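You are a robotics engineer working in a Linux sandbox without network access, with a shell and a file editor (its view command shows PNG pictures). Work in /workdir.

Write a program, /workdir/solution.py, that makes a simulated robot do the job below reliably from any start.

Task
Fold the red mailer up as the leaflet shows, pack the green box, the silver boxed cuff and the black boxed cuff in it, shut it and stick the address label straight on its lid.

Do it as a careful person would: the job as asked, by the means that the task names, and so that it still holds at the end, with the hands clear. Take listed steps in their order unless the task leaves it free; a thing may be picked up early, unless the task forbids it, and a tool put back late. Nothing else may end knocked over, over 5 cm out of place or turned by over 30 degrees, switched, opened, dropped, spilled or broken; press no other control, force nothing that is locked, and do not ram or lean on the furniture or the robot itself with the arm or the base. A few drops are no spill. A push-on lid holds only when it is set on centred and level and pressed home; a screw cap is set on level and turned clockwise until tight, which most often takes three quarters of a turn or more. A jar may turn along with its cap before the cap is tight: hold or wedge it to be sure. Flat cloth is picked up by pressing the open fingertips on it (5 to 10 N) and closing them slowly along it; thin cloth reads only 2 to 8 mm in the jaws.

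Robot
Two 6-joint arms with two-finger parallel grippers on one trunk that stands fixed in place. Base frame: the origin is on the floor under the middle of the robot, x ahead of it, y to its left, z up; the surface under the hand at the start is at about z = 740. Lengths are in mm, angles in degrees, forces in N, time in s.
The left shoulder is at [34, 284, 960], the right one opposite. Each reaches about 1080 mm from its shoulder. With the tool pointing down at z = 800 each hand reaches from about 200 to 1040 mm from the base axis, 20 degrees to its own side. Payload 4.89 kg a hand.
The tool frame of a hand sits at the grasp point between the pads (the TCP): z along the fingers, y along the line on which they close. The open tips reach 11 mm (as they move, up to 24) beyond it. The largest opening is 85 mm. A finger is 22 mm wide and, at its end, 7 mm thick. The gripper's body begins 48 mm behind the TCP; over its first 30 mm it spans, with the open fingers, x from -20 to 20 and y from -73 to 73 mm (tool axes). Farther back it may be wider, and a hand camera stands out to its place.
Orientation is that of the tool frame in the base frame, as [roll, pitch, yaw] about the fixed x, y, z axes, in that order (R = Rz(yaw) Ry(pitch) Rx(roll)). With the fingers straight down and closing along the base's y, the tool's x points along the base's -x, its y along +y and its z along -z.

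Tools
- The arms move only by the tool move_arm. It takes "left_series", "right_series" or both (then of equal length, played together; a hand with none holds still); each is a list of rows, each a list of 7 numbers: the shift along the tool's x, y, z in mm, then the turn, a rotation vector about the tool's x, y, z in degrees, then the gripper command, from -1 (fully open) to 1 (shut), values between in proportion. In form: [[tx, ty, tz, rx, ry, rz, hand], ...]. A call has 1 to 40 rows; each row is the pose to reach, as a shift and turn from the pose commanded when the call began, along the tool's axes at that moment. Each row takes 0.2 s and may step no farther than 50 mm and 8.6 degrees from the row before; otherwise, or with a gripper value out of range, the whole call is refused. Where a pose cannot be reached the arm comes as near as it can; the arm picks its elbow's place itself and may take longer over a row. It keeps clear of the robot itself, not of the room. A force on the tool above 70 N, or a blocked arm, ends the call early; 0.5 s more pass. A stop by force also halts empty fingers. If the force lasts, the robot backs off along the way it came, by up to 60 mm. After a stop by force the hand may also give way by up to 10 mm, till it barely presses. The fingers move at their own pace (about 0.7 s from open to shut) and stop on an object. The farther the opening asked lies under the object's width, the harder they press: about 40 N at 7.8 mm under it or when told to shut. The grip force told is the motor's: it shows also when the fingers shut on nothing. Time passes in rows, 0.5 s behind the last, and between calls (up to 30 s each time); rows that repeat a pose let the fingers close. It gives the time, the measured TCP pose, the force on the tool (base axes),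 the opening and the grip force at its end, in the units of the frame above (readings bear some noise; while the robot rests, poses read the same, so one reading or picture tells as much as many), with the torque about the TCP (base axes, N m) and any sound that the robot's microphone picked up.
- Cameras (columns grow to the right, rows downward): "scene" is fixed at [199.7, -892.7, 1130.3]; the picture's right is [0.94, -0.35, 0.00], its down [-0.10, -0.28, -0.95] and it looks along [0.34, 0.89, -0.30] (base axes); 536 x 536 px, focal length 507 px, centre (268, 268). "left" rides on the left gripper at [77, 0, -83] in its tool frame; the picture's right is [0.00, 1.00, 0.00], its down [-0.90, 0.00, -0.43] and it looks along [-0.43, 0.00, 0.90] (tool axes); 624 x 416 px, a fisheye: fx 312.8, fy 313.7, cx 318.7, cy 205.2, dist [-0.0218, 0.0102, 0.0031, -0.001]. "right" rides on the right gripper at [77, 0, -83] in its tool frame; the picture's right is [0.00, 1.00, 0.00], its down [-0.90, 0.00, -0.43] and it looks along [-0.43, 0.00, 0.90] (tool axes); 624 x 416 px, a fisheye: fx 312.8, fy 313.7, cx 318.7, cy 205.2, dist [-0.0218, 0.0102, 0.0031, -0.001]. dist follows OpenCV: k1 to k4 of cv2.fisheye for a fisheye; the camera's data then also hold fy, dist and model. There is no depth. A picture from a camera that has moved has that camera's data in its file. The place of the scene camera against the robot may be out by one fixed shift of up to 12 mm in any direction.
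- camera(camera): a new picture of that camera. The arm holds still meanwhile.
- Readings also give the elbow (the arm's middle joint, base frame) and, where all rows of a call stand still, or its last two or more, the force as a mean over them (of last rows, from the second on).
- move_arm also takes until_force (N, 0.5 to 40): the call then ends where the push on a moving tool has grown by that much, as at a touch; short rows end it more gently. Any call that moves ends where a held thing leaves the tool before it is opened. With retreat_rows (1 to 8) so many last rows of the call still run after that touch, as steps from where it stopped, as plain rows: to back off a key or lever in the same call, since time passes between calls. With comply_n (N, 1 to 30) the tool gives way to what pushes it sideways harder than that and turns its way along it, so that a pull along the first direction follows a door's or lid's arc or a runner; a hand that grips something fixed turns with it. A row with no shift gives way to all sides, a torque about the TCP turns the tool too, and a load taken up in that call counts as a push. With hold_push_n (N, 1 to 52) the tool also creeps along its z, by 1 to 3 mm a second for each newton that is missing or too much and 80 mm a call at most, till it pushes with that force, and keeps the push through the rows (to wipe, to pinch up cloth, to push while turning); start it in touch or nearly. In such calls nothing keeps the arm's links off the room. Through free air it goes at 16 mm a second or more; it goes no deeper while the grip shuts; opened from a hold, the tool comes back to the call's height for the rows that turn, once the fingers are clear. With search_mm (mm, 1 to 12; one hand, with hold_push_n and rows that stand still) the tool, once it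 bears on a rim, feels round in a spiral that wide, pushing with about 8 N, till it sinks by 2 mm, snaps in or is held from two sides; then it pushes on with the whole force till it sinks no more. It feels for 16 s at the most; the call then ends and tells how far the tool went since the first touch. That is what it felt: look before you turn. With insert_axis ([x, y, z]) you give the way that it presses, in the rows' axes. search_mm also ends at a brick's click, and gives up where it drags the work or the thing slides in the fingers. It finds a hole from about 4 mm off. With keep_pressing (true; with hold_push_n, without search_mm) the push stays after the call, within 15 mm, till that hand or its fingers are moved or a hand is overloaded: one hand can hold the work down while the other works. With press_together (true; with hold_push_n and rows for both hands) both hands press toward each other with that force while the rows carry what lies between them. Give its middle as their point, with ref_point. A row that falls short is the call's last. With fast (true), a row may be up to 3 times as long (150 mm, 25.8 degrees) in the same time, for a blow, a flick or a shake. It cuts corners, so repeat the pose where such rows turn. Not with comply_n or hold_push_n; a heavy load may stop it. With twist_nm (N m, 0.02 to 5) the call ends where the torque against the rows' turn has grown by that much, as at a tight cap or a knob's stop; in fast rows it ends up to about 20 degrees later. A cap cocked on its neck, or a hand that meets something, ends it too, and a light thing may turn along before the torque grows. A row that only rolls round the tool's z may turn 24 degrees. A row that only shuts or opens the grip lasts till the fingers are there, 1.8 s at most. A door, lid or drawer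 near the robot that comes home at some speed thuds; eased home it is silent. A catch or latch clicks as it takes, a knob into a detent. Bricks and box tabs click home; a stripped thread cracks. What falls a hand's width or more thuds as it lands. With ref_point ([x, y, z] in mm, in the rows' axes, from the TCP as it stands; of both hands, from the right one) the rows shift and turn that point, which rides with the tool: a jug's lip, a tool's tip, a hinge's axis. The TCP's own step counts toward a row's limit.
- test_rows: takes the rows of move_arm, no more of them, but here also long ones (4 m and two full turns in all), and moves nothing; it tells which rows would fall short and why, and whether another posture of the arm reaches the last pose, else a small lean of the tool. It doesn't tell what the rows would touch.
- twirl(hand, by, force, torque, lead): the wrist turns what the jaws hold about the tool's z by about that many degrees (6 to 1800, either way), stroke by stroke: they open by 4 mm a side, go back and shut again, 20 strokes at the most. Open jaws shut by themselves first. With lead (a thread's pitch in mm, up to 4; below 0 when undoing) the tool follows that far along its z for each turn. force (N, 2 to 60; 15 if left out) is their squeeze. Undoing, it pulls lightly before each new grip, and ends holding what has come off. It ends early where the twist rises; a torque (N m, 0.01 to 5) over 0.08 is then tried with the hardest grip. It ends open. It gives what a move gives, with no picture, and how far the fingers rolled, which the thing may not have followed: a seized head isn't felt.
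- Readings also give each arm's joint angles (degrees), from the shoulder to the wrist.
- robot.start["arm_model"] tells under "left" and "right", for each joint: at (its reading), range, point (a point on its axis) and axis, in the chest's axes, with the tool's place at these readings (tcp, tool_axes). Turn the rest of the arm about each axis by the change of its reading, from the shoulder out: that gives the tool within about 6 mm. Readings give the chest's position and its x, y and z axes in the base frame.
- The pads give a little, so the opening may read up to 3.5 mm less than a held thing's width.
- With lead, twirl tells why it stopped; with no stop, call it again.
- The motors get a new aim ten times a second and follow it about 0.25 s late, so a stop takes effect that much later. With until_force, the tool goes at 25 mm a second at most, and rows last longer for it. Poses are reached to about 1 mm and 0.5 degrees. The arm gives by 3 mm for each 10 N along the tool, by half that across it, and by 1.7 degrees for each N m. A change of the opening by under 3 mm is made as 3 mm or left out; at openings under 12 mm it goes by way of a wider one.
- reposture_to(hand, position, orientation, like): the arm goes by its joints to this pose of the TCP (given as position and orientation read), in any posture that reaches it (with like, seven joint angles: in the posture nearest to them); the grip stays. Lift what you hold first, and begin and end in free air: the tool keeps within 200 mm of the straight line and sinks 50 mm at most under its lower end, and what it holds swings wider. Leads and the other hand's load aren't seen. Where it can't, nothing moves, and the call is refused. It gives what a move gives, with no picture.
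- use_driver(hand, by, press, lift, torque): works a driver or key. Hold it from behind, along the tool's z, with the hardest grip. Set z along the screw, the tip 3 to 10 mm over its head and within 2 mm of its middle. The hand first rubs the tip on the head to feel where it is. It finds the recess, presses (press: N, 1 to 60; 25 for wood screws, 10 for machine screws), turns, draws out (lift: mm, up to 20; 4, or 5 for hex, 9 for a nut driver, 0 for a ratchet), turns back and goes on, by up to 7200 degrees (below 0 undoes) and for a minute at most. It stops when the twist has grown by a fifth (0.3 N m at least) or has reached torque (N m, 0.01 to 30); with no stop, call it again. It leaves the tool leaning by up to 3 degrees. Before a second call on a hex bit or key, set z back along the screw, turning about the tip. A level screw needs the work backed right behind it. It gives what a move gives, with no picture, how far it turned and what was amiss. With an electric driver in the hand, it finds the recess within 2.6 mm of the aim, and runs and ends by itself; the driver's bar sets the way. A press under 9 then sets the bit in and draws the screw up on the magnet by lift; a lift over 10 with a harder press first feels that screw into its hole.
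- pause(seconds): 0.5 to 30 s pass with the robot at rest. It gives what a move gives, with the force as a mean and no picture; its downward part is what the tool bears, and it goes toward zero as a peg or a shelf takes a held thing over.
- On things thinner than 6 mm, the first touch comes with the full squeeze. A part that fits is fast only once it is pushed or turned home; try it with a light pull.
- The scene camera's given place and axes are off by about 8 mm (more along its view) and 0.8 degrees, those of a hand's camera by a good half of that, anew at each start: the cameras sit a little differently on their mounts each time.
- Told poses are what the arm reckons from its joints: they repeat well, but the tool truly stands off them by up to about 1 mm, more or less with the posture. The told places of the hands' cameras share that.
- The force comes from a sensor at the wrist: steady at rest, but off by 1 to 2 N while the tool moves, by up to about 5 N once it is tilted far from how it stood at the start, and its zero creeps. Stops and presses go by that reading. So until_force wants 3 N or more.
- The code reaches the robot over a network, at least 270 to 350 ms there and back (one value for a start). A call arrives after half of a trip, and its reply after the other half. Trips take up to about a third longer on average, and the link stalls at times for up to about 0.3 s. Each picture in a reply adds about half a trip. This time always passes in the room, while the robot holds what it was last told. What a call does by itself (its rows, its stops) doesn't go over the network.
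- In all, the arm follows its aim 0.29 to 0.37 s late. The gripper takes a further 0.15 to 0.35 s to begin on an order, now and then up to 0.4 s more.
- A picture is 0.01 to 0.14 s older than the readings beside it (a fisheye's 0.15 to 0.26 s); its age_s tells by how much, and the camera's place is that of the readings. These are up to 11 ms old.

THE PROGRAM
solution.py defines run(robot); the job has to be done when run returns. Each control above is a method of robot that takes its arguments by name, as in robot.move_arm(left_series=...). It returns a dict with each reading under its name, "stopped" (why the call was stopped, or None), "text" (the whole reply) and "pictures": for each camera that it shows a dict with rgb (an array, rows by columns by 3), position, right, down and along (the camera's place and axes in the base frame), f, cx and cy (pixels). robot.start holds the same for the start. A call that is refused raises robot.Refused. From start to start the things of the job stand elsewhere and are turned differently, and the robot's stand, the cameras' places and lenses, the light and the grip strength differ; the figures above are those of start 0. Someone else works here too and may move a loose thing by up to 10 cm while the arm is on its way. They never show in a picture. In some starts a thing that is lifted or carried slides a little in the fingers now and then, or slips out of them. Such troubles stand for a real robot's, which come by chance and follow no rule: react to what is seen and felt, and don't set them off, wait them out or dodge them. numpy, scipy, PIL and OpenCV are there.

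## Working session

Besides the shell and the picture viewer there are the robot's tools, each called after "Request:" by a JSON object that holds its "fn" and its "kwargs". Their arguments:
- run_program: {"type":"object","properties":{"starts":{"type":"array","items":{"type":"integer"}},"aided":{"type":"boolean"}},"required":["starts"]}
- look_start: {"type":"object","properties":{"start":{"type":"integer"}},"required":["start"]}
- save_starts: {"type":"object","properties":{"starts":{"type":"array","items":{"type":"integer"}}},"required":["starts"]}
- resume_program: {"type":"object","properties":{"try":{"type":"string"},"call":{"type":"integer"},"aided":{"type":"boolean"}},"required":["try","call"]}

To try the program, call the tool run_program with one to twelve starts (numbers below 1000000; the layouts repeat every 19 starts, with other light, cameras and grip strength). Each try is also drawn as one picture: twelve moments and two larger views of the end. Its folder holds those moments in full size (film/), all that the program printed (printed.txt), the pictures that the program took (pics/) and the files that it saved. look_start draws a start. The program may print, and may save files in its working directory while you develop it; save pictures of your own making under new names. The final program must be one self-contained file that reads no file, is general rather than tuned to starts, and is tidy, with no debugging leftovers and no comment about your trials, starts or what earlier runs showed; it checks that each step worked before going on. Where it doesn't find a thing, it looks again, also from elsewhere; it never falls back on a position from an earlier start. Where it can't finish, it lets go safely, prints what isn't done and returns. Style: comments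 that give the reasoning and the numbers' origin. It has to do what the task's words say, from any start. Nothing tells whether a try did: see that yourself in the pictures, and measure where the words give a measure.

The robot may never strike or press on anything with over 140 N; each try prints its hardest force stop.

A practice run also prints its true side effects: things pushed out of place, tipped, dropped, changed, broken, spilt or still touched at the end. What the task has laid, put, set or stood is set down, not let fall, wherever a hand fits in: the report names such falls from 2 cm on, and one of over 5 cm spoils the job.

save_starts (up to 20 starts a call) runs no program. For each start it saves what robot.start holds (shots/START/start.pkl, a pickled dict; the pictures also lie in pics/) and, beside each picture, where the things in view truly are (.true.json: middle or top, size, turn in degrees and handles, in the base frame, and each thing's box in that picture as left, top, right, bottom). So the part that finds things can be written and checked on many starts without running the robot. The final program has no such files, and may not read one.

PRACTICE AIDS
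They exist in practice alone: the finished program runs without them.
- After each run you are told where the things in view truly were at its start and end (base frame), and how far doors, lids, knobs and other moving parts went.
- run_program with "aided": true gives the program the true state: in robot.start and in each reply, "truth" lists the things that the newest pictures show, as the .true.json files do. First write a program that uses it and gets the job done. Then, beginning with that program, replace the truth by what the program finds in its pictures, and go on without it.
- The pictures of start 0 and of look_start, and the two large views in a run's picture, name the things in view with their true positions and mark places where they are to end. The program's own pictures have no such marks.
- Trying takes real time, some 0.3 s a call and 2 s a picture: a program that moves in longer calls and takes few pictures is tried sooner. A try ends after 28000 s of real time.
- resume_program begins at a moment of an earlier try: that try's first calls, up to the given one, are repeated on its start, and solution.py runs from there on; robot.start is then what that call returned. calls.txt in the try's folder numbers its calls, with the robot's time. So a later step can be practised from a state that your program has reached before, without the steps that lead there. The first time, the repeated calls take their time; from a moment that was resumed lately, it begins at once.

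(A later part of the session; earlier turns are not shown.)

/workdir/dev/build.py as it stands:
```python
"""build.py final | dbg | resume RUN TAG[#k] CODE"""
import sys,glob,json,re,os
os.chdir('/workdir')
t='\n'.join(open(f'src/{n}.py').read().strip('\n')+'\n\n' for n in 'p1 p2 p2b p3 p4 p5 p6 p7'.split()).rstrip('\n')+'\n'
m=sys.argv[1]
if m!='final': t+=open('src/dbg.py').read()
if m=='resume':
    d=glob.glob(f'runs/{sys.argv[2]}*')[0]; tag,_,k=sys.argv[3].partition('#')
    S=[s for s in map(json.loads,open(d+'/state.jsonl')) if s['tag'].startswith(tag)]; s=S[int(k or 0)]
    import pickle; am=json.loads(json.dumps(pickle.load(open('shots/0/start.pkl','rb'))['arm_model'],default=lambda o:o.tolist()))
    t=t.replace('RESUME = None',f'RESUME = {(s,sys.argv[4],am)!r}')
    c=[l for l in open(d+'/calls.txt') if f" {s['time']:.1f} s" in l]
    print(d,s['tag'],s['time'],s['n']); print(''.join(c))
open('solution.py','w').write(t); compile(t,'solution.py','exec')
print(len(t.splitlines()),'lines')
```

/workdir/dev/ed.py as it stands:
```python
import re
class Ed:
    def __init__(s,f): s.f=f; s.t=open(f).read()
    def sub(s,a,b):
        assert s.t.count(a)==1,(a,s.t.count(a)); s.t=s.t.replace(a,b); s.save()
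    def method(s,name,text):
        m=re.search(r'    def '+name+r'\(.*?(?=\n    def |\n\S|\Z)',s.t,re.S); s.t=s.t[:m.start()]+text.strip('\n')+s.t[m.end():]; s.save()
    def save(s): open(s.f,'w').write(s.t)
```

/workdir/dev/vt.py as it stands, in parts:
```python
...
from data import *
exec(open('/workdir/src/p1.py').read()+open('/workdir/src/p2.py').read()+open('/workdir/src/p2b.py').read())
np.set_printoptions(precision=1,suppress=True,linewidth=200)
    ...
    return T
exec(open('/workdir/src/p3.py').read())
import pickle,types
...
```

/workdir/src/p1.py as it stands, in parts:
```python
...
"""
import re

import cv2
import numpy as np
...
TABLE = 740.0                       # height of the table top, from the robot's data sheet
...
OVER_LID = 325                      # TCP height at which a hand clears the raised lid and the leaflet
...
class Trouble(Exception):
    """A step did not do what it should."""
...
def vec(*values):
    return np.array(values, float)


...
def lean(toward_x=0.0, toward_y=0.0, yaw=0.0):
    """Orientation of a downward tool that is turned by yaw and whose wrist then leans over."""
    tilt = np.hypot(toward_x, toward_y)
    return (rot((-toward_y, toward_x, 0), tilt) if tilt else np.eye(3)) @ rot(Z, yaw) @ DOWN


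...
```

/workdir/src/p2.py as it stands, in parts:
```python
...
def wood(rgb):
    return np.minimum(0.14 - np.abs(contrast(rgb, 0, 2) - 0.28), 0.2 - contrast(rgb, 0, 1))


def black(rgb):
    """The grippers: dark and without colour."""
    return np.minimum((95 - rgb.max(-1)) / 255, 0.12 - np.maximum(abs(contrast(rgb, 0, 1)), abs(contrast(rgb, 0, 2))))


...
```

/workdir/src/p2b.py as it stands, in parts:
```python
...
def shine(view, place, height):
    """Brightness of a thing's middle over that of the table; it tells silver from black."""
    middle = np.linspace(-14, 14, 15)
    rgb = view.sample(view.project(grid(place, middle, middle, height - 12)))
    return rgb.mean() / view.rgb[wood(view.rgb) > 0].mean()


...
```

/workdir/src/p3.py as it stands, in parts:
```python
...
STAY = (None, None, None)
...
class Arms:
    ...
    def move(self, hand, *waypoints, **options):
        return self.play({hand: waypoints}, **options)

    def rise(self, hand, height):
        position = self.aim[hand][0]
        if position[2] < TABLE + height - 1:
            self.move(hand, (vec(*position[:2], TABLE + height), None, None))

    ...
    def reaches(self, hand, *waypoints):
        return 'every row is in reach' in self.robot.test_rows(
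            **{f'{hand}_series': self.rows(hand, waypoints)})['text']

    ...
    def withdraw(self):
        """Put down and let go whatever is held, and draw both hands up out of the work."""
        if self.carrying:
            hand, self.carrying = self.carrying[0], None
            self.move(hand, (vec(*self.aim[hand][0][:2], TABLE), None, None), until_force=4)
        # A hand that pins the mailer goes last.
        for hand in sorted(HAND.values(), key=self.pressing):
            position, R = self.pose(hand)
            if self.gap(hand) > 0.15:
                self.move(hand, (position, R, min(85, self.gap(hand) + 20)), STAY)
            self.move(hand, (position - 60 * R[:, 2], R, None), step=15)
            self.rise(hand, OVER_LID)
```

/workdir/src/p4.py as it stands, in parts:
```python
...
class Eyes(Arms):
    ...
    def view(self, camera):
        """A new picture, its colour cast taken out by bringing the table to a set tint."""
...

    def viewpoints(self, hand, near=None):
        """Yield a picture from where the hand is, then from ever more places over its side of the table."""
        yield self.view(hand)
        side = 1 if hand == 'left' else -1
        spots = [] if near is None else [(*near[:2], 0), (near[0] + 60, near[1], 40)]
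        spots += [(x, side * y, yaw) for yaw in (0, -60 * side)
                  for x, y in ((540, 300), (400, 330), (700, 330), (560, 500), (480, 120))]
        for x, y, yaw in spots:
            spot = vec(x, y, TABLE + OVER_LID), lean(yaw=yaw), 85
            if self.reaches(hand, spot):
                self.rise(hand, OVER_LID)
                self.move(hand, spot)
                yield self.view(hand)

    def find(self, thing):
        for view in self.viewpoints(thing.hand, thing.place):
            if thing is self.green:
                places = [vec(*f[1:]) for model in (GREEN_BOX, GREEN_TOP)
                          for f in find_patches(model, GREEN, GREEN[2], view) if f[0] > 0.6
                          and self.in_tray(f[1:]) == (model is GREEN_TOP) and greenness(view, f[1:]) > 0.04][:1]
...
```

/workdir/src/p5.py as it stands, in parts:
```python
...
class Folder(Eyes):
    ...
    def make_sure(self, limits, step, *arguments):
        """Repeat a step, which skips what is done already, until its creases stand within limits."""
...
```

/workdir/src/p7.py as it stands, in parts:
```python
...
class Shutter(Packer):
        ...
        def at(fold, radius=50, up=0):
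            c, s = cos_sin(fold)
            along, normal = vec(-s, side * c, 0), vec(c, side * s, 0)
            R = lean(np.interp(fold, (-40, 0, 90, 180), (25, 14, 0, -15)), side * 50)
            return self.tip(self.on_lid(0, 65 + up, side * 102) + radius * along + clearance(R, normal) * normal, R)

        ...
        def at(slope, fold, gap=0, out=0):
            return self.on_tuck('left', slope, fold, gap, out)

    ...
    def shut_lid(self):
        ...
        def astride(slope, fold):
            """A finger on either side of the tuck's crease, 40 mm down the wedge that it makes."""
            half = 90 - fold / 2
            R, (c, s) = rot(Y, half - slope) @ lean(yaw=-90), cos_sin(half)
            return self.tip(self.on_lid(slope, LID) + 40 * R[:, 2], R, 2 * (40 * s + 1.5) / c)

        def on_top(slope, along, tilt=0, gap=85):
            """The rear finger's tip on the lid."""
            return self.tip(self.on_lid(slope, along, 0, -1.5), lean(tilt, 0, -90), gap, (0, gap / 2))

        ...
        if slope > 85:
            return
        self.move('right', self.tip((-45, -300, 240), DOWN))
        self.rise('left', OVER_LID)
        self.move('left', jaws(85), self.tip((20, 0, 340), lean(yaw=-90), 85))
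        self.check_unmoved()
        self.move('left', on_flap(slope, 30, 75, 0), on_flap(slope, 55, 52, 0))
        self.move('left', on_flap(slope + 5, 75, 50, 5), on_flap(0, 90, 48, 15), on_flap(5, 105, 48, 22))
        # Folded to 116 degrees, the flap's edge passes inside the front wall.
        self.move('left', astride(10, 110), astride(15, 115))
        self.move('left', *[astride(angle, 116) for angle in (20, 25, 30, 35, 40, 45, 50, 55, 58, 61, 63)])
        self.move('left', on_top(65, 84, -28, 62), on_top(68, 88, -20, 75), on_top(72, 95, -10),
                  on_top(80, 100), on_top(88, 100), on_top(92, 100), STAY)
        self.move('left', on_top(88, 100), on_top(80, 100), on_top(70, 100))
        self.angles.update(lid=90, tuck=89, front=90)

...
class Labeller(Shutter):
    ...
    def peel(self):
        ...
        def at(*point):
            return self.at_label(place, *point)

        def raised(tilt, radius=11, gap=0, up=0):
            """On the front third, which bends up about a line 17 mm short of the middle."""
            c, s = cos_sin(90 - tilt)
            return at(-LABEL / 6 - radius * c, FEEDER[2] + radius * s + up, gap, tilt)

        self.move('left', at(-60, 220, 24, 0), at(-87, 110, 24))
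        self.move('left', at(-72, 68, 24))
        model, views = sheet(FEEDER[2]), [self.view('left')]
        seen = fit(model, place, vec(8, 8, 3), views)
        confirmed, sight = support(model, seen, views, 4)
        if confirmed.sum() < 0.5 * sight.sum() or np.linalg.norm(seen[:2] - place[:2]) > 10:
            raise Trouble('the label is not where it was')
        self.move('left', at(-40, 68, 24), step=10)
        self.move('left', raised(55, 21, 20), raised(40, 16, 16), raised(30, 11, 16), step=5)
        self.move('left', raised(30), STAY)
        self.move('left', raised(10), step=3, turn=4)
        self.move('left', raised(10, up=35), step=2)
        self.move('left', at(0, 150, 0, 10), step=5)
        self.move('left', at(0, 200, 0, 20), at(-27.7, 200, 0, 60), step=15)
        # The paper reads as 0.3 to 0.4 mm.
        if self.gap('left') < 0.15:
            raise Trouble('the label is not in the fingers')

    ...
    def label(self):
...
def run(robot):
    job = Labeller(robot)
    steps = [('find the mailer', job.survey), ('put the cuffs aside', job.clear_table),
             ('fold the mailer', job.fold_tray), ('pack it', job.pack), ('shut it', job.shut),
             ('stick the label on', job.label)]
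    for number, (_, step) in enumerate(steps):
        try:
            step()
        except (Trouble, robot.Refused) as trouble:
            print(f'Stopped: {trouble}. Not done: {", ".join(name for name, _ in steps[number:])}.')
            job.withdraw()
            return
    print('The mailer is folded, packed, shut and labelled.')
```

```bash
cd /workdir && cp -r src src_bak_103 && sed -n 1,72p src/p5.py && sed -n 117,408p src/p5.py
```

```text
# ----------------------------------------------------------------------------------------- folding

# Where the mailer is folded: both arms reach all round it, clear of the leaflet and the feeder.
FOLDING_PLACE = vec(500, -170)
# Where it is shut: the left arm can lay the label there while the right one stands over the lid.
LABELLING_PLACE = vec(520, -70)


class Folder(Eyes):
    """A crease springs back to about 0.6 of the farthest fold, less 8 degrees. So each panel that
    has to stay upright is folded to about 165 degrees before it is let go."""

    def hover(self):
        """Bring both hands to where their cameras see the mailer from either side."""
        for hand in HAND.values():
            self.rise(hand, 200)
        # Across first and then down, since a hand may be above the raised lid.
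        self.play({hand: [self.tip((-20, side * 175, z), DOWN) for z in (max(200, self.tip_point(hand)[2]), 200)]
                   for side, hand in HAND.items()})

    def inspect(self, *creases):
        self.hover()
        try:
            self.look(*creases)
        except Trouble:
            self.play({hand: [self.tip((-60, side * 230, OVER_LID), DOWN, 85)] for side, hand in HAND.items()})
            self.look(*dict.fromkeys(('front', 'back', 'lid') + creases))
            self.hover()

    def make_sure(self, limits, step, *arguments):
        """Repeat a step, which skips what is done already, until its creases stand within limits."""
        for _ in range(3):
            try:
                step(*arguments)
                finished = True
            except (Trouble, self.robot.Refused) as trouble:
                print(f'{step.__name__}: {trouble}')
                finished = False
                self.withdraw()
            self.inspect(*limits)
            wrong = {crease: round(self.angles[crease]) for crease, (low, high) in limits.items()
                     if not low <= self.angles[crease] <= high}
            if finished and not wrong:
                return
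            if wrong:
                print(f'{step.__name__}: creases out of place: {wrong}')
        raise Trouble(f'{step.__name__} does not succeed')

    def hold(self, hand, x, y, R, force, height=120):
        """Pin the mailer to the table with shut fingers, which go on pressing until they are moved."""
        self.move(hand, self.tip((x, y, height), R))
        if height > WALL:
            self.check_unmoved()
        corner = 11 * abs(R[2, 0]) + 7 * abs(R[2, 1])
        self.move(hand, self.tip((x, y, 14 + corner), R))
        if not self.move(hand, self.tip((x, y, -6), R), until_force=5):
            raise Trouble('no table is felt under the mailer')
        self.press(hand, force, keep_pressing=True)
        self.check_unmoved()

    def hold_floor(self, side):
        """Pin the floor with the far hand, to work on this side."""
        R = lean(0, -8 * side, 90 * side)
        self.recentre(FOLDING_PLACE)
        self.play({HAND[side]: [self.tip((-20, side * 230, 150), DOWN)],
                   HAND[-side]: [self.tip((-5, -side * 75, 130), R)]})
        self.hold(HAND[-side], 0, -side * 55, R, 30)

    def slope(self):
        """The lid's slope from upright; it is 90 degrees when the lid is shut."""
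        return self.angles['back'] + self.angles['lid'] - 90

    def recentre(self, goal):
        """Drag the mailer by its raised front wall if it is not where the arms need it."""
        def at(height, gap=40):
            return self.tip((-HALF_DEPTH, -35, height), lean(yaw=90), gap)

        for _ in range(3):
            if np.linalg.norm(self.place[:2] - goal) < 10 and abs(self.place[2]) < 2.5:
                return
            self.move('right', at(180), at(95))
            self.check_unmoved()
            if not self.move('right', at(54), until_force=4):
                self.move('right', at(54, 16), step=3)
                self.pinch('right')
                self.slide('right', *goal)
                self.move('right', at(54), STAY)
            self.inspect()
        raise Trouble('the mailer does not come to its place')

    def lift_edge(self, hand, crease, edge, inward, radius, arc=45):
        """Get a finger under a flat panel: push its pad against the cut edge and swing up in an arc.

        Returns the function that puts that fingertip at (distance in from the edge, height, tilt).
        """
        upright = frame(-Z, inward)
        if upright[0, 0] > 0:
            upright = frame(-Z, -inward)
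        outer = -np.sign(inward @ upright[:, 1]) / 2

        def at(distance, height, tilt=3.5, gap=78):
            R = rot(np.cross(Z, inward), -tilt) @ upright
            return self.tip(edge + inward * distance + Z * height, R, gap, (0, outer * gap))

        def push(since):
            return (since - self.force(hand)) @ self.axes @ inward

        self.move(hand, at(-10, 120))
        # The pad's friction lifts the edge once it bears on it with 4 N or more.
        for preload in (4, 5.5, 7) if self.angles[crease] < 9 else ():
            self.move(hand, at(-10, 8))
            free = self.force(hand)
            self.move(hand, at(-10, -6), until_force=3)
            level = self.tip_point(hand, (0, outer * 78))[2] + 0.3
            self.move(hand, at(-7, level + 0.8), at(-4, level))
            distance, clear = -4, self.force(hand)
            while push(clear) < preload and distance < 12:
                distance += 1
                self.move(hand, at(distance, level))
            self.move(hand, *[at(distance + radius - (radius - 1.5 * share) * c, level + (radius - 1.5 * share) * s)
                              for share in (1 / 3, 2 / 3, 1) for c, s in [cos_sin(arc * share)]])
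            if push(free) > 2:
                break
            self.move(hand, at(-10, 60))
        self.move(hand, at(-8, 0.6 * radius, 12), at(-10, 20, 30), at(-4, 7, 40))
        return at

    def raise_back(self):
        """Fold the back wall by its lid: pinch the right wing and carry the lid over the floor."""
        if self.angles['back'] > 20:
            return
        along = 68

        def wing(wall, lid, fold, gap=0, slant=35, out=0):
            """Jaws on the wing, with the wall and the lid at these slopes and the wing folded so far."""
            (cw, sw), (cl, sl), (cf, sf) = cos_sin(wall), cos_sin(lid), cos_sin(fold)
            up_lid, normal = vec(cl, 0, sl), vec(-sl, 0, cl)
            outward = normal * sf - Y * cf
            z = -(np.array([outward, up_lid]).T @ cos_sin(slant))
            point = vec(HALF_DEPTH + WALL * cw, -102, 1.5 + WALL * sw) + along * up_lid + 39 * outward - out * z
            return self.origin + self.axes @ point, self.axes @ frame(z, Y * sf + normal * cf), gap

        self.play({'left': [self.tip((200, 120, 200), DOWN)], 'right': [self.tip((200, -150, 200), DOWN, 78)]})
        self.hold('left', 226, 20, lean(0, 10), 20)
        at = self.lift_edge('right', 'right wing', vec(226, -168, 0), Y, 66)
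        self.angles['right wing'] = 15
        self.rise('left', 60)
        self.hold('left', -44, 20, lean(-20, 10, -30), 30, 60)
        self.move('right', at(14, 7, 40), at(24, 10, 30),
                  wing(0, 0, 75, 78, 15, -4), wing(0, 0, 78, 50), wing(0, 0, 80, 16))
        self.pinch('right')
        self.angles['right wing'] = 79
        # With the wing in hand, slide the blank square and away from the leaflet.
        self.rise('left', 60)
        self.move('left', self.tip((-20, 120, 200), DOWN))
        self.look()
        self.slide('right', max(self.place[0] - 15, min(self.place[0], 380)), FOLDING_PLACE[1] - 5)
        self.look()
        self.hold('left', -44, 20, lean(-20, 10, -30), 30)
        self.move('right', jaws(16), STAY, wing(0, 0, 80, 16))
        self.pinch('right')
        # The wing unfolds on the way, which keeps the wrist within its range, and ends a little bent back.
        self.move('right', *[wing(*k) for k in (
            (15, 15, 76), (30, 30, 68), (45, 44, 56), (60, 58, 42), (75, 68, 27), (90, 78, 12),
            (103, 83, 5), (115, 88, 0), (135, 96, -8), (150, 100, -16), (163, 100, -21))])
        self.press('right', 33, self.axes @ vec(-0.2, 0, -1), 10)
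        along += (self.pose('right')[0] - wing(163, 100, -21)[0])[2]
        self.move('right', *[wing(*k) for k in (
            (160, 100, -21), (145, 98, -15), (130, 92, -9), (110, 80, -3), (90, 63, -3))])
        self.move('left', self.tip((-50, 25, 60), lean(-20, 10, -30)), self.tip((-30, 120, 200), DOWN))
        self.move('right', wing(90, 63, -3, 50), STAY, wing(90, 63, -3, 50, out=70))
        self.angles.update({'back': 82, 'lid': -29, 'right wing': -3, 'left back ear': -36, 'right back ear': -36})

    def push_back(self):
        """Push the mailer out by its back wall, so that the front wall can be reached from outside."""
        def at(x, height):
            return self.tip((x, 0, height), lean(-20), 80, (-11, 0))

        self.move('left', at(40, 120))
        self.check_unmoved()
        self.move('left', at(50, 14), at(HALF_DEPTH, 14))
        self.slide('left', max(FOLDING_PLACE[0], self.place[0] + 5), self.place[1])
        self.move('left', at(45, 16), at(20, 120))

    def raise_front(self):
        """Raise the front wall by its left ear, then push it over from outside."""
        def ear(wall, fold, gap=0, slant=40, out=0):
            (cw, sw), (cf, sf) = cos_sin(wall), cos_sin(fold)
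            up_wall, normal = vec(-cw, 0, sw), vec(sw, 0, cw)
            outward = Y * cf + normal * sf
            z = -(np.array([outward, up_wall]).T @ cos_sin(slant))
            point = vec(-HALF_DEPTH, 110, 1.5) + 52 * up_wall + 39 * outward - out * z
            return self.origin + self.axes @ point, self.axes @ frame(z, Y * sf - normal * cf), gap

        def push(wall, radius=62):
            c, s = cos_sin(wall)
            R = lean(-np.interp(wall, (120, 170), (42, 25)), np.interp(wall, (90, 150), (0, 15)), -90)
            return self.tip((-HALF_DEPTH - radius * c - 1.5 * s, 60, 1.5 + radius * s - 1.5 * c), R, 0, (0, 7))

        if self.angles['front'] > 85:
            return
        if self.angles['front'] < 28:
            self.play({'left': [self.tip((-100, 140, 150), DOWN, 78)],
                       'right': [self.tip((-20, -230, 190), DOWN), self.tip((-105, -30, 130), lean(0, -10))]})
            self.hold('right', -105, -20, lean(0, -10), 20)
            at = self.lift_edge('left', 'left front ear', vec(-100, 170, 0), -Y, 60)
            self.angles['left front ear'] = 15
            self.rise('right', 60)
            self.hold('right', 36, -45, lean(-8, -6), 35, 60)
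            self.move('left', at(14, 7, 40), at(24, 10, 30), ear(0, 75, 78, 15, -2), ear(0, 78, 50), ear(0, 80, 16))
            self.pinch('left')
            self.move('left', *[ear(*k) for k in (
                (15, 78), (30, 72), (45, 62), (60, 50), (75, 35), (88, 20), (98, 6), (98, 6),
                (88, -8), (80, -22), (80, -22), (68, -5))])
            self.move('left', ear(68, -5, 50), STAY, ear(68, -5, 50, out=70))
        else:
            self.hold('right', 36, -45, lean(-8, -6), 35)
        self.move('left', self.tip((-150, 200, 130), lean(-20, 20)), self.tip((-180, 120, 100), lean(-35, 10, -70)),
                  push(25, 120), push(25, 70), *map(push, (38, 50, 60, 65, 70)))
        # A loaded fingertip has to slide slowly, or it catches. The last part presses the ears flat.
        self.move('left', *map(push, np.arange(71.5, 161, 1.5)))
        self.press('left', 35, self.axes @ vec(0.1, 0, -1), 8)
        self.move('left', *[push(wall, 64) for wall in (155, 140, 125, 110, 95, 80)], push(70, 110))
        self.angles.update({'front': 92, 'left front ear': -41, 'right front ear': -41})

    def fold_ear(self, side, end):
        """Sweep an ear inward with the shut fingers. end is +1 at the back and -1 at the front."""
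        hand = HAND[side]

        def at(fold, height=24, radius=47):
            c, s = cos_sin(fold)
            along, normal = vec(-end * s, side * c, 0), vec(end * c, side * s, 0)
            # The hand leans away from the walls, and at the back also from the lid's wing.
            if end > 0:
                R = lean(np.interp(fold, (-20, 40, 130, 170), (12, 0, -10, -11)),
                         side * np.interp(fold, (0, 45, 90, 130, 170), (53, 46, 36, 24, 10)))
            else:
                R = rot(Z, -side * np.clip(fold, -45, 0)) @ lean(
                    np.interp(fold, (0, 50, 130, 170), (-14, 0, 10, 11)),
                    side * np.interp(fold, (-20, 50, 90, 130, 170), (0, 34, 36, 24, 10)))
            point = vec(end * HALF_DEPTH, side * 110, height) + radius * along + clearance(R, normal) * normal
            return self.tip(point, R)

        if end > 0:
            behind = (70, 260, 130), (132, 215, 60), (132, 146, 24), (110, 150, 24), (90, 155, 24)
            self.move(hand, *[self.tip((x, side * y, z), lean(8, side * 53)) for x, y, z in behind], step=30)
        else:
            self.move(hand, at(-20, 110, 100), at(-64, 100, 52), at(-62, 24, 52))
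        self.move(hand, *map(at, range(0 if end > 0 else -50, 171, 10)), step=30)
        self.move(hand, at(150), at(130), at(105), at(80), at(70, 24, 55), at(70, 110, 90))

    def fold_ears(self, side):
        ears = {end: f'{HAND[side]} {name} ear' for end, name in ((1, 'back'), (-1, 'front'))}
        self.hold_floor(side)
        for end, ear in ears.items():
            if self.angles[ear] < 75:
                self.fold_ear(side, end)
                self.angles[ear] = 87

    def straighten_walls(self):
        """Folding the ears has pushed both walls outward; bring them upright again."""
        def front(x, height):
            return self.tip((x, -75, height), lean(-12, -10), 0, (-11, 0))

        def top(wall, lid, behind=11, up=-18):
            """Fingertips behind the tuck flap's edge, which is 201 mm up the lid."""
            (cw, sw), (cl, sl) = cos_sin(wall), cos_sin(wall + lid)
            return self.tip((HALF_DEPTH + WALL * cw + 201.5 * cl + behind, -65, 1.5 + WALL * sw + 201.5 * sl + up), DOWN)

        self.hold_floor(-1)
        self.move('right', front(-100, 120), front(-100, 45), front(-72, 45), front(-63, 45), STAY,
                  front(-72, 45), front(-100, 45), front(-100, 120))
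        now = self.angles['back'], self.angles['lid']
        self.move('right', self.tip((-60, -200, 200), DOWN), self.tip((40, -200, 300), DOWN),
                  top(*now, 30, 80), top(*now, 30))
        self.move('right', *[top(*k) for k in np.linspace(now, (92, -18), 6)], top(92, -4), STAY, step=20)
        self.move('right', top(92, -18, 14), top(92, -18, 14, 50), self.tip((40, -200, OVER_LID), DOWN))
        self.angles.update(front=91, back=87, lid=-17)

    def fold_side(self, side):
        """Stand a side wall up, roll its inner part over the ears and latch it in the floor."""
        hand = HAND[side]

        def upper(slope, radius):
            """The back of the inner finger against the wall, this far out from the floor's crease."""
            c, s = cos_sin(slope)
            return self.tip((0, side * (113 + radius * c), radius * s), lean(0, side * 45), 66, (0, -side * 36.5))

        def astride(y, height, tilt, gap):
            """The outer finger's pad against the wall, while the inner one rolls the rest over."""
            return self.tip((0, side * y, height), lean(0, side * tilt), gap, (0, side * gap / 2))

        rest = self.angles[f'{hand} outer']
        if rest < 80:
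            self.clicks = 0
        self.recentre(FOLDING_PLACE)
        self.move(hand, self.tip((-20, side * 230, 150), DOWN))
        # Leaning back, the lid cannot buckle at its hinge, and its wing is clear of the rising wall.
        self.hold_lid(-side, 4)
        if rest < 20:
            at = self.lift_edge(hand, f'{hand} inner', vec(0, side * 277, 0), -side * Y, 80, 40)

            def under(slope, radius, tilt=35, gap=78):
                c, s = cos_sin(slope)
                return at(164 - radius * c, radius * s, tilt, gap)

            # After a first fold past upright the wall rests at 45 degrees, with room under it.
            self.move(hand, at(14, 7, 40), at(26, 18, 40), under(20, 135, 40), under(35, 130, 40), under(50, 125),
                      under(65, 122), under(80, 120), under(95, 118), under(106, 113, gap=45))
            self.move(hand, under(95, 118, gap=45), under(85, 122), under(65, 130), under(50, 150), under(45, 190, 40))
        if self.angles[f'{hand} inner'] < 45:
            self.move(hand, upper(40, 165), upper(45, 125), upper(60, 118), upper(75, 116))
            self.move(hand, upper(90, 115), upper(105, 113))
        else:
            # A wall that was rolled but not latched has sprung out as a hook: pass the inner finger over it.
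            arc = [astride(117 + 55 * c, 55 * s, 55, 85) for slope in np.linspace(rest - 12, 90, 5)
                   for c, s in [cos_sin(slope)]]
            self.move(hand, astride(225, 75, 55, 85), *arc, step=15)
        self.angles.update({f'{hand} outer': 50, f'{hand} rim': 35, f'{hand} inner': 65})
        self.move(hand, astride(117, 60, 42, 64))
        self.move(hand, *[astride(116, height, tilt, gap) for height, tilt, gap in (
            (62, 25, 58), (58, 12, 52), (52, 4, 46), (46, 0, 38), (46, 0, 38))])
        self.latch(side)
        self.angles.update({f'{hand} outer': 90, f'{hand} rim': 92, f'{hand} inner': 88,
                            f'{hand} front ear': 90, f'{hand} back ear': 90})

    def latch(self, side):
        """Close the jaws on the double wall with the palm on its rim, then press the tabs home.

        The tabs rub on the floor before they reach their slots, and jam if the finger bears them
        down. So the hand rises while it swings the inner wall out, and goes down only afterward.
        """
        hand = HAND[side]
        self.move(hand, *[self.tip((0, side * 116.5, height), DOWN, gap, (0, side * gap / 2)) for height, gap in (
            (26, 38), (28, 30), (30, 24), (32, 19), (34, 15), (34, 15))], step=5)
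        if self.gap(hand) > 24:
            raise Trouble('the inner wall does not go in')
        for x in (0, 15, -15):
            self.move(hand, self.tip((x, side * 109.5, 28), DOWN, 15), self.tip((x, side * 109.5, 6), DOWN, 15), step=5)
            self.move(hand, jaws(0))
            # The pinch brings the tabs over their slots but takes most of the push, so ease it under load.
            self.move(hand, *[STAY] * 6, *[jaws(14)] * 8, hold_push_n=45)
            self.move(hand, self.tip((x, side * 109.5, 28), DOWN, 14))
            if self.clicks:
                break
        self.move(hand, jaws(24))
        self.rise(hand, 130)
        self.release_lid(-side)
        if not self.clicks:
            raise Trouble('the tabs do not click')

    def fold_tray(self):
        self.inspect()
        self.make_sure({'back': (70, 100), 'lid': (-45, 5), 'right wing': (-15, 40)}, self.raise_back)
        self.make_sure({}, self.push_back)
        self.make_sure({'front': (85, 100)}, self.raise_front)
        for side, hand in HAND.items():
            self.make_sure({'front': (65, 100), 'back': (55, 100), 'lid': (-45, 5), f'{hand} back ear': (75, 105),
                            f'{hand} front ear': (75, 105)}, self.fold_ears, side)
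        self.make_sure({'front': (86, 97), 'back': (79, 97), 'lid': (-35, 5)}, self.straighten_walls)
        for side in (-1, 1):
            self.make_sure({f'{HAND[side]} outer': (84, 96), 'back': (70, 100), 'lid': (-35, 10)}, self.fold_side, side)
```

```bash
cd /workdir && python - <<'E'
import sys; sys.path.insert(0,'dev')
from ed import Ed
e=Ed('src/p7.py')
e.sub('''        # Folded to 116 degrees, the flap's edge passes inside the front wall.
        self.move('left', astride(10, 110), astride(15, 115))
        self.move('left', *[astride(angle, 116) for angle in (20, 25, 30, 35, 40, 45, 50, 55, 58, 61, 63)])
        self.move('left', on_top(65, 84, -28, 62), on_top(68, 88, -20, 75), on_top(72, 95, -10),
                  on_top(80, 100), on_top(88, 100), on_top(92, 100), STAY)
''','''        # Folded to 116 degrees, the flap's edge passes inside the front wall. At a slope of 67 degrees
        # it is 20 mm under the wall's top, and the front finger can just still swing out over the wall.
        self.move('left', astride(10, 110), astride(15, 115))
        self.move('left', *[astride(angle, 116) for angle in (*range(20, 56, 5), 58, 61, 64, 67)])
        self.move('left', on_top(68, 84, -22, 56), STAY, on_top(70, 88, -16, 72), on_top(74, 95, -8),
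                  on_top(80, 100), on_top(88, 100), on_top(93, 100), STAY)
''')
e.sub('''        self.move('left', at(-60, 220, 24, 0), at(-87, 110, 24))
        self.move('left', at(-72, 68, 24))
''','''        # A flat hand goes under the overhang best, but near the robot the elbow cannot fold that far.
        for slant in (55, 48, 41, 34):
            if self.reaches('left', at(-60, 220, 24, 0), at(-97, 110, 24, slant), at(-82, 68, 24, slant)):
                break
        else:
            raise Trouble('the label is out of reach')
        self.move('left', at(-60, 220, 24, 0), at(-87, 110, 24, slant))
        self.move('left', at(-72, 68, 24, slant))
''')
e.sub('''        self.move('left', at(-40, 68, 24), step=10)
        self.move('left', raised(55, 21, 20), raised(40, 16, 16), raised(30, 11, 16), step=5)
''','''        self.move('left', at(-40, 68, 24, slant), step=10)
        self.move('left', raised(55, 21, 20)[:1] + raised(slant, 21, 20)[1:], raised(40, 16, 16), raised(30, 11, 16), step=5)
''')
E
grep -n "latch 1" -B22 -A40 runs/097_start34/log.txt | cut -c1-200 | sed -n 1,90p
```

```text
286-  t=655.6 fold_tray/fold_side/hold_lid/take_tuck r n=5 p=[ 577.4 -169.  1006.1] F=[-1.2  0.3  1.7] gap=2.7    
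287-  t=657.9 fold_tray/fold_side/hold_lid/press r n=6 p=[ 578.2 -169.1 1005.9] F=[ 0.1 -0.7 19.4] gap=2.7 {'hold_push_n': 20, 'keep_pressing': True}   
288-LOOK t=657.9 place=[ 502.5 -166.1    1.7] err=[-0.5 -0.1  0.7] tilt=0 agree=0.81 seen:  | true: bw=91 lbe=84 lfe=86 l=-6 rlw=-5 rwt=94 tf=5
289-  t=662.0 fold_tray/fold_side/lift_edge l n=2 p=[495.3  84.4 876.4] F=[-0.2  0.4 -0.2] gap=78.0    
290-  t=663.7 fold_tray/fold_side/lift_edge l n=3 p=[495.4  85.3 763.9] F=[-0.3 -0.1 -0.2] gap=78.0    
291-  t=665.4 fold_tray/fold_side/lift_edge l n=1 p=[495.2  83.4 755.3] F=[ 1.1 -1.2  1.4] gap=78.0 {'until_force': 3} stopped in row 1 (left hand): the force on the tool changed   
292-  t=666.8 fold_tray/fold_side/lift_edge l n=2 p=[495.1  77.1 755.6] F=[ 0.4  0.9 -0.7] gap=78.0    
293-  t=668.0 fold_tray/fold_side/lift_edge l n=1 p=[495.7  76.1 755.5] F=[ 0.3  0.  -0.1] gap=78.0    
294-  t=669.3 fold_tray/fold_side/lift_edge l n=1 p=[495.2  75.  755.4] F=[1.  0.7 1. ] gap=78.0    
295-  t=670.6 fold_tray/fold_side/lift_edge l n=1 p=[495.7  73.8 755.3] F=[0.4 0.5 0.1] gap=78.0    
296-  t=671.8 fold_tray/fold_side/lift_edge l n=1 p=[495.4  72.9 755.3] F=[0.3 0.3 0.2] gap=78.0    
297-  t=673.1 fold_tray/fold_side/lift_edge l n=1 p=[496.   72.2 755.2] F=[ 0.8  0.8 -0.3] gap=78.0    
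298-  t=674.3 fold_tray/fold_side/lift_edge l n=1 p=[495.7  71.7 755.4] F=[ 2.   2.9 -0.9] gap=78.0    
299-  t=675.8 fold_tray/fold_side/lift_edge l n=1 p=[495.6  71.4 755.1] F=[-0.1  5.2  0. ] gap=78.9    
300-  t=677.6 fold_tray/fold_side/lift_edge l n=3 p=[495.5  52.  806.2] F=[-0.5  6.5  2.9] gap=79.2    
301-  t=680.0 fold_tray/fold_side/lift_edge l n=7 p=[495.2  94.4 782.4] F=[1.3 1.6 1.6] gap=78.0    
302-  t=683.5 fold_tray/fold_side l n=9 p=[500.1 -88.8 879.5] F=[0.6 4.4 2.9] gap=45.6    
303-  t=686.3 fold_tray/fold_side l n=8 p=[495.3  60.8 909.8] F=[0.8 0.4 1.8] gap=78.4    
304-  t=688.8 fold_tray/fold_side l n=7 p=[497.   15.4 838. ] F=[0.9 1.4 1.6] gap=66.5    
305-  t=690.2 fold_tray/fold_side l n=2 p=[499.2 -43.4 836.2] F=[0.4 3.3 3. ] gap=66.8    
306-  t=692.1 fold_tray/fold_side l n=1 p=[498.9 -59.9 834.9] F=[0.8 3.7 3. ] gap=64.4    
307-  t=694.8 fold_tray/fold_side l n=8 p=[499.8 -69.9 810.2] F=[ 0.2 -1.   2.6] gap=37.6    
308:== latch 1 t=694.8 call=354
309-  t=697.8 fold_tray/fold_side/latch l n=10 p=[499.9 -58.2 795.7] F=[ 1.2 -6.9 -6.6] gap=16.8    
310-  t=700.2 fold_tray/fold_side/latch l n=7 p=[501.1 -58.5 781.9] F=[-1.5 -3.8 23.7] gap=18.0    
311-  t=702.1 fold_tray/fold_side/latch l n=1 p=[500.9 -55.4 779.2] F=[-0.9  6.3 19.1] gap=9.2    
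312-  t=704.5 fold_tray/fold_side/latch l n=14 p=[500.4 -56.1 772.5] F=[-0.6  1.6  4.4] gap=13.9 {'hold_push_n': 45} stopped in row 7 (left hand): the force on the tool passed i CLICK 
313-!! latch(1,): stopped in row 7 (left hand): the force on the tool passed its limit at 84 N (the readings are from after the stop); the commanded pose is now the measured one
314-!! fold_side(1,): stopped in row 7 (left hand): the force on the tool passed its limit at 84 N (the readings are from after the stop); the commanded pose is now the measured one
315-  t=706.0 fold_tray/withdraw l n=2 p=[500.4 -56.5 772.7] F=[0.9 0.8 0. ] gap=34.0    
316-  t=707.8 fold_tray/withdraw l n=4 p=[500.2 -56.4 832.4] F=[ 0.3 -0.2 -0.9] gap=34.0    
317-  t=710.1 fold_tray/withdraw/rise l n=6 p=[ 500.1  -57.1 1064.8] F=[ 0.3  0.1 -0.9] gap=34.0    
318-  t=711.6 fold_tray/withdraw r n=2 p=[ 580.  -169.3 1011.4] F=[-2.1  0.9 -0.7] gap=22.8    
319-  t=713.4 fold_tray/withdraw r n=4 p=[ 578.3 -182.  1064.2] F=[-1.9  0.  -0.4] gap=22.8    
320-  t=717.5 fold_tray/inspect/hover l n=15 p=[477.6   7.1 964.2] F=[0.2 0.5 0.1] gap=0.0    
321-  t=717.5 fold_tray/inspect/hover r n=15 p=[ 487.1 -342.3  964.1] F=[-1.3  0.   1.3] gap=0.0    
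322-LOOK t=717.5 place=[ 501.  -166.7    1.3] err=[0.  0.3 0.3] tilt=0 agree=0.86 seen: lo=91 b=90 l=-18 | true: lbe=90 lfe=90 liw=86 low=90 lwt=94 l=-17 rbe=90 riw=86 rlw=-5 row=90 rwt=93 tf=1
323-== fold_side 1 t=717.5 call=367
324-  t=725.0 fold_tray/fold_side l n=2 p=[475.6  62.1 914.8] F=[ 0.6 -0.2 -0.7] gap=0.0    
325-  t=726.6 fold_tray/fold_side/hold_lid/take_tuck/rise r n=3 p=[ 487.1 -342.2 1064.5] F=[-2.7  0.5  0.4] gap=0.0    
326-  t=730.0 fold_tray/fold_side/hold_lid/take_tuck r n=12 p=[ 639.  -185.8 1073.5] F=[-1.7 -0.4  1.2] gap=84.8    
327-LOOK t=730.0 place=[ 500.9 -166.3    1.3] err=[-0.1  0.7  0.3] tilt=0 agree=0.77 seen:  | true: bw=91 fw=90 liw=86 low=90 lwt=94 l=-17 rbe=90 rlw=-5 rwt=93 tf=1
328-  t=733.5 fold_tray/fold_side/hold_lid/take_tuck r n=3 p=[ 620.6 -169.   997.9] F=[-1.5 -0.9  1. ] gap=84.8    
329-  t=735.9 fold_tray/fold_side/hold_lid/take_tuck r n=1 p=[ 620.5 -169.   998. ] F=[-1.5 -1.1  1.6] gap=20.1    
330-  t=737.9 fold_tray/fold_side/hold_lid/take_tuck/pinch r n=2 p=[ 620.5 -169.   998.3] F=[-1.5 -0.3  2.3] gap=2.7    
331-  t=739.9 fold_tray/fold_side/hold_lid/take_tuck r n=5 p=[ 576.2 -170.1 1005.9] F=[-2.3  1.1  0.2] gap=2.7    
332-  t=742.1 fold_tray/fold_side/hold_lid/press r n=6 p=[ 578.  -170.2 1005.5] F=[-1.3 -0.1 19.5] gap=2.7 {'hold_push_n': 20, 'keep_pressing': True}   
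333-LOOK t=742.1 place=[ 502.4 -166.8    1.6] err=[0.4 0.2 0.6] tilt=0 agree=0.80 seen:  | true: bw=91 liw=86 low=90 lwt=94 l=-6 rbe=90 riw=86 rlw=-5 rwt=93 tf=5
334-  t=748.9 fold_tray/fold_side l n=18 p=[499.2 -65.1 836.4] F=[2.  1.8 2.5] gap=85.2    
335-  t=750.4 fold_tray/fold_side l n=2 p=[499.5 -62.1 834.4] F=[0.7 1.4 2. ] gap=64.4    
336-  t=753.0 fold_tray/fold_side l n=8 p=[499.1 -70.1 808.9] F=[0.3 0.1 0.4] gap=38.1    
337:== latch 1 t=753.0 call=384
338-  t=756.1 fold_tray/fold_side/latch l n=10 p=[499.3 -58.2 798.6] F=[ 0.6 -0.2 -0.6] gap=15.1    
339-  t=758.5 fold_tray/fold_side/latch l n=7 p=[498.8 -57.5 772.5] F=[-0.7  1.6  4.8] gap=15.1    
340-  t=760.4 fold_tray/fold_side/latch l n=1 p=[498.9 -57.1 772.6] F=[-4.2  1.5  5. ] gap=9.2    
341-  t=764.6 fold_tray/fold_side/latch l n=14 p=[498.9 -58.6 771.4] F=[-11.    7.5  46. ] gap=13.9 {'hold_push_n': 45}   
342-  t=766.0 fold_tray/fold_side/latch l n=1 p=[497.4 -55.8 789. ] F=[ 0.7 -0.8 -1.6] gap=13.9    
343-  t=767.6 fold_tray/fold_side/latch l n=1 p=[497.5 -55.5 789.5] F=[ 0.3  0.6 -0.9] gap=24.0    
344-  t=769.2 fold_tray/fold_side/latch/rise l n=3 p=[497.9 -55.6 870.2] F=[ 0.9 -0.1 -0.5] gap=24.0    
345-  t=770.5 fold_tray/fold_side/latch/release_lid r n=1 p=[ 576.  -171.  1005.4] F=[-1.5  1.6  3.4] gap=2.7    
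346-  t=773.0 fold_tray/fold_side/latch/release_lid r n=2 p=[ 576.1 -171.4 1004.4] F=[-2.   1.1  0.3] gap=60.0    
347-  t=777.1 fold_tray/fold_side/latch/release_lid r n=15 p=[ 529.3 -395.4 1089.7] F=[-1.3  0.3  0.2] gap=0.0    
348-  t=778.7 fold_tray/inspect/hover/rise l n=2 p=[497.9 -55.8 940.3] F=[-0.6 -0.5 -0.3] gap=24.0    
349-  t=781.0 fold_tray/inspect/hover l n=6 p=[478.2   7.2 964.6] F=[ 0.1 -0.4 -0.7] gap=0.0    
350-  t=781.0 fold_tray/inspect/hover r n=6 p=[ 487.5 -341.8  964.4] F=[-1.3  0.5  0.4] gap=0.0    
351-LOOK t=781.0 place=[ 502.2 -168.8    1.3] err=[0.2 0.2 0.3] tilt=0 agree=0.87 seen: lo=90 b=90 l=-18 | true: liw=86 low=90 lwt=93 l=-16 rbe=90 riw=86 rlw=-5 row=90 rwt=93 tf=1
352-== pack  t=781.0 call=399
353-  t=789.7 pack l n=9 p=[ 420.5  329.3 1000.6] F=[ 0.9  0.2 -0.7] gap=85.2    
354-FIND t=789.7 green box [414.6 378.9 108.4] shine=0.68 -> green box err=[-0.4 -1.1] 0.4
355-== put_in green box 12 0 t=789.7 call=401
356-  t=792.5 pack/put_in r n=2 p=[ 487.2 -399.1  951.3] F=[-1.1  1.1  0. ] gap=85.2    
357-== bring green box t=792.5 call=402
358-  t=795.0 pack/put_in/bring/grasp l n=5 p=[415.5 379.  888.1] F=[ 0.4  0.5 -0.2] gap=64.4    
359-FIND t=795.0 green box [414.7 379.3 108.7] shine=0.71 -> green box err=[-0.3 -0.7] 0.7
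360-  t=799.6 pack/put_in/bring/grasp/approach l n=13 p=[416.1 379.2 800.8] F=[ 0.7 -0.1 -0.2] gap=64.4    
361-FIND t=799.6 green box [415.1 378.3 108. ] shine=0.52 -> green box err=[ 0.1 -1.7] 0.0
362-  t=801.7 pack/put_in/bring/grasp/approach l n=2 p=[416.  379.2 800.9] F=[ 0.9  0.  -0.2] gap=64.4    
363-  t=804.1 pack/put_in/bring/grasp l n=1 p=[416.3 378.5 767.6] F=[ 0.3  0.1 -0.7] gap=64.4 {'until_force': 4}   
364-  t=807.0 pack/put_in/bring/grasp l n=2 p=[416.3 378.5 767.9] F=[ 0.6 -0.1 -0.6] gap=38.8    
365-  t=808.6 pack/put_in/bring/carry l n=3 p=[416.3 378.3 782.5] F=[ 0.2 -0.1 -0.9] gap=38.8    
366-  t=812.7 pack/put_in/bring/carry l n=15 p=[486.9  80.6 782. ] F=[-0.3  0.4 -0.5] gap=38.8    
367-  t=814.6 pack/put_in/bring/lower/carry l n=1 p=[486.9  80.6 767.5] F=[ 0.  -0.5 -0.2] gap=38.8 {'until_force': 4} stopped in row 1 (left hand): the force on the tool changed   
368-LOOK t=814.6 place=[ 501.9 -168.     1.2] err=[-0.1  1.   0.2] tilt=0 agree=0.83 seen:  | true: fw=90 lfe=90 liw=86 low=90 lwt=93 l=-16 riw=86 rlw=-5 row=90 rwt=93
369-  t=820.8 pack/put_in/bring/carry l n=16 p=[ 513.4 -167.9  878.6] F=[ 0.   0.6 -1.2] gap=38.8    
370-  t=826.4 pack/put_in/bring/lower/carry l n=4 p=[ 513.9 -167.6  770.2] F=[-0.3  0.   0.7] gap=38.8 {'until_force': 4} stopped in row 4 (left hand): the force on the tool changed   
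371-  t=828.3 pack/put_in/bring l n=2 p=[ 513.9 -167.6  770.2] F=[ 0.1  0.2 -0.4] gap=52.0    
372-  t=830.2 pack/put_in/bring/rise l n=4 p=[ 514.7 -167.   915.5] F=[ 0.1 -0.9 -1. ] gap=52.0    
373-FIND t=830.2 green box [ 511.3 -168.6  181.4] shine=0.48 -> green box err=[-0.7 -0.6] -0.6
374-LOOK t=830.2 place=[ 501.8 -168.3    1.3] err=[-0.2  0.7  0.3] tilt=0 agree=0.86 seen:  | true: bw=91 fw=90 liw=86 lwt=93 l=-16 riw=86 rlw=-5 rwt=93 tf=1
375-  t=834.3 pack/inspect/hover/rise l n=1 p=[ 514.5 -166.8  940.4] F=[ 0.1  0.  -0.1] gap=52.0    
```

```bash
cd /workdir && python - <<'E'
import sys; sys.path.insert(0,'dev')
from ed import Ed
e=Ed('src/p7.py')
e.sub("raised(55, 21, 20)[:1] + raised(slant, 21, 20)[1:], raised(40, 16, 16)","raised(slant, 21, 20), raised(40, 16, 16)")
e.sub("at(-27.7, 200, 0, 60), step=15","at(-28, 200, 0, slant + 5), step=15")
e.sub('''            job.withdraw()
            return
''','''            with suppress(Trouble, robot.Refused):
                job.withdraw()
            return
''')
e=Ed('src/p1.py')
e.sub("import re\n","import re\nfrom contextlib import suppress\n")
e=Ed('src/p3.py')
e.sub('''            self.move(hand, (position - 60 * R[:, 2], R, None), step=15)
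''','''            # Where the arm cannot draw back along its fingers, it can still rise.
            with suppress(Trouble):
                self.move(hand, (position - 60 * R[:, 2], R, None), step=15)
''')
e=Ed('src/p4.py')
e.method('viewpoints','''
    def viewpoints(self, hand, near=None):
        """Yield a picture from where the hand is, then from ever more places over its side of the table.

        A cuff's thin frame shows for certain only from close above, so the places lie 140 mm apart,
        and low as long as no lid is in the way.
        """
        yield self.view(hand)
        side = 1 if hand == 'left' else -1
        height = OVER_LID if self.angles['back'] > 20 else 200
        spots = [] if near is None else [(*near[:2], 0), (near[0] + 60, near[1], 40)]
        spots += [(x, side * y, yaw) for yaw in (0, -60 * side) for x in (680, 540, 400) for y in (310, 170, 450)]
        for x, y, yaw in spots:
            spot = vec(x, y, TABLE + height), lean(yaw=yaw), 85
            if self.reaches(hand, spot):
                self.rise(hand, height)
                self.move(hand, spot)
                yield self.view(hand)
''')
e=Ed('src/p2b.py')
e.sub('''    """Brightness of a thing's middle over that of the table; it tells silver from black."""''','''    """Brightness of the highlights in a thing's middle over that of the table; it tells silver from black."""''')
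e.sub("return rgb.mean() / view.rgb[wood(view.rgb) > 0].mean()","return np.percentile(rgb.mean(-1), 85) / view.rgb[wood(view.rgb) > 0].mean()")
E
cat > /tmp/c.py <<'E'
job.make_sure({'lid': (86, 110)}, job.shut_lid)
job.label()
print(open('log.txt').read()[-6000:][:4200])
E
python dev/build.py resume 097_start28 'shut_lid' "$(cat /tmp/c.py)"
```

```text
runs/097_start28 shut_lid  1006.2 556
553 1006.2 s move_arm

1801 lines
```

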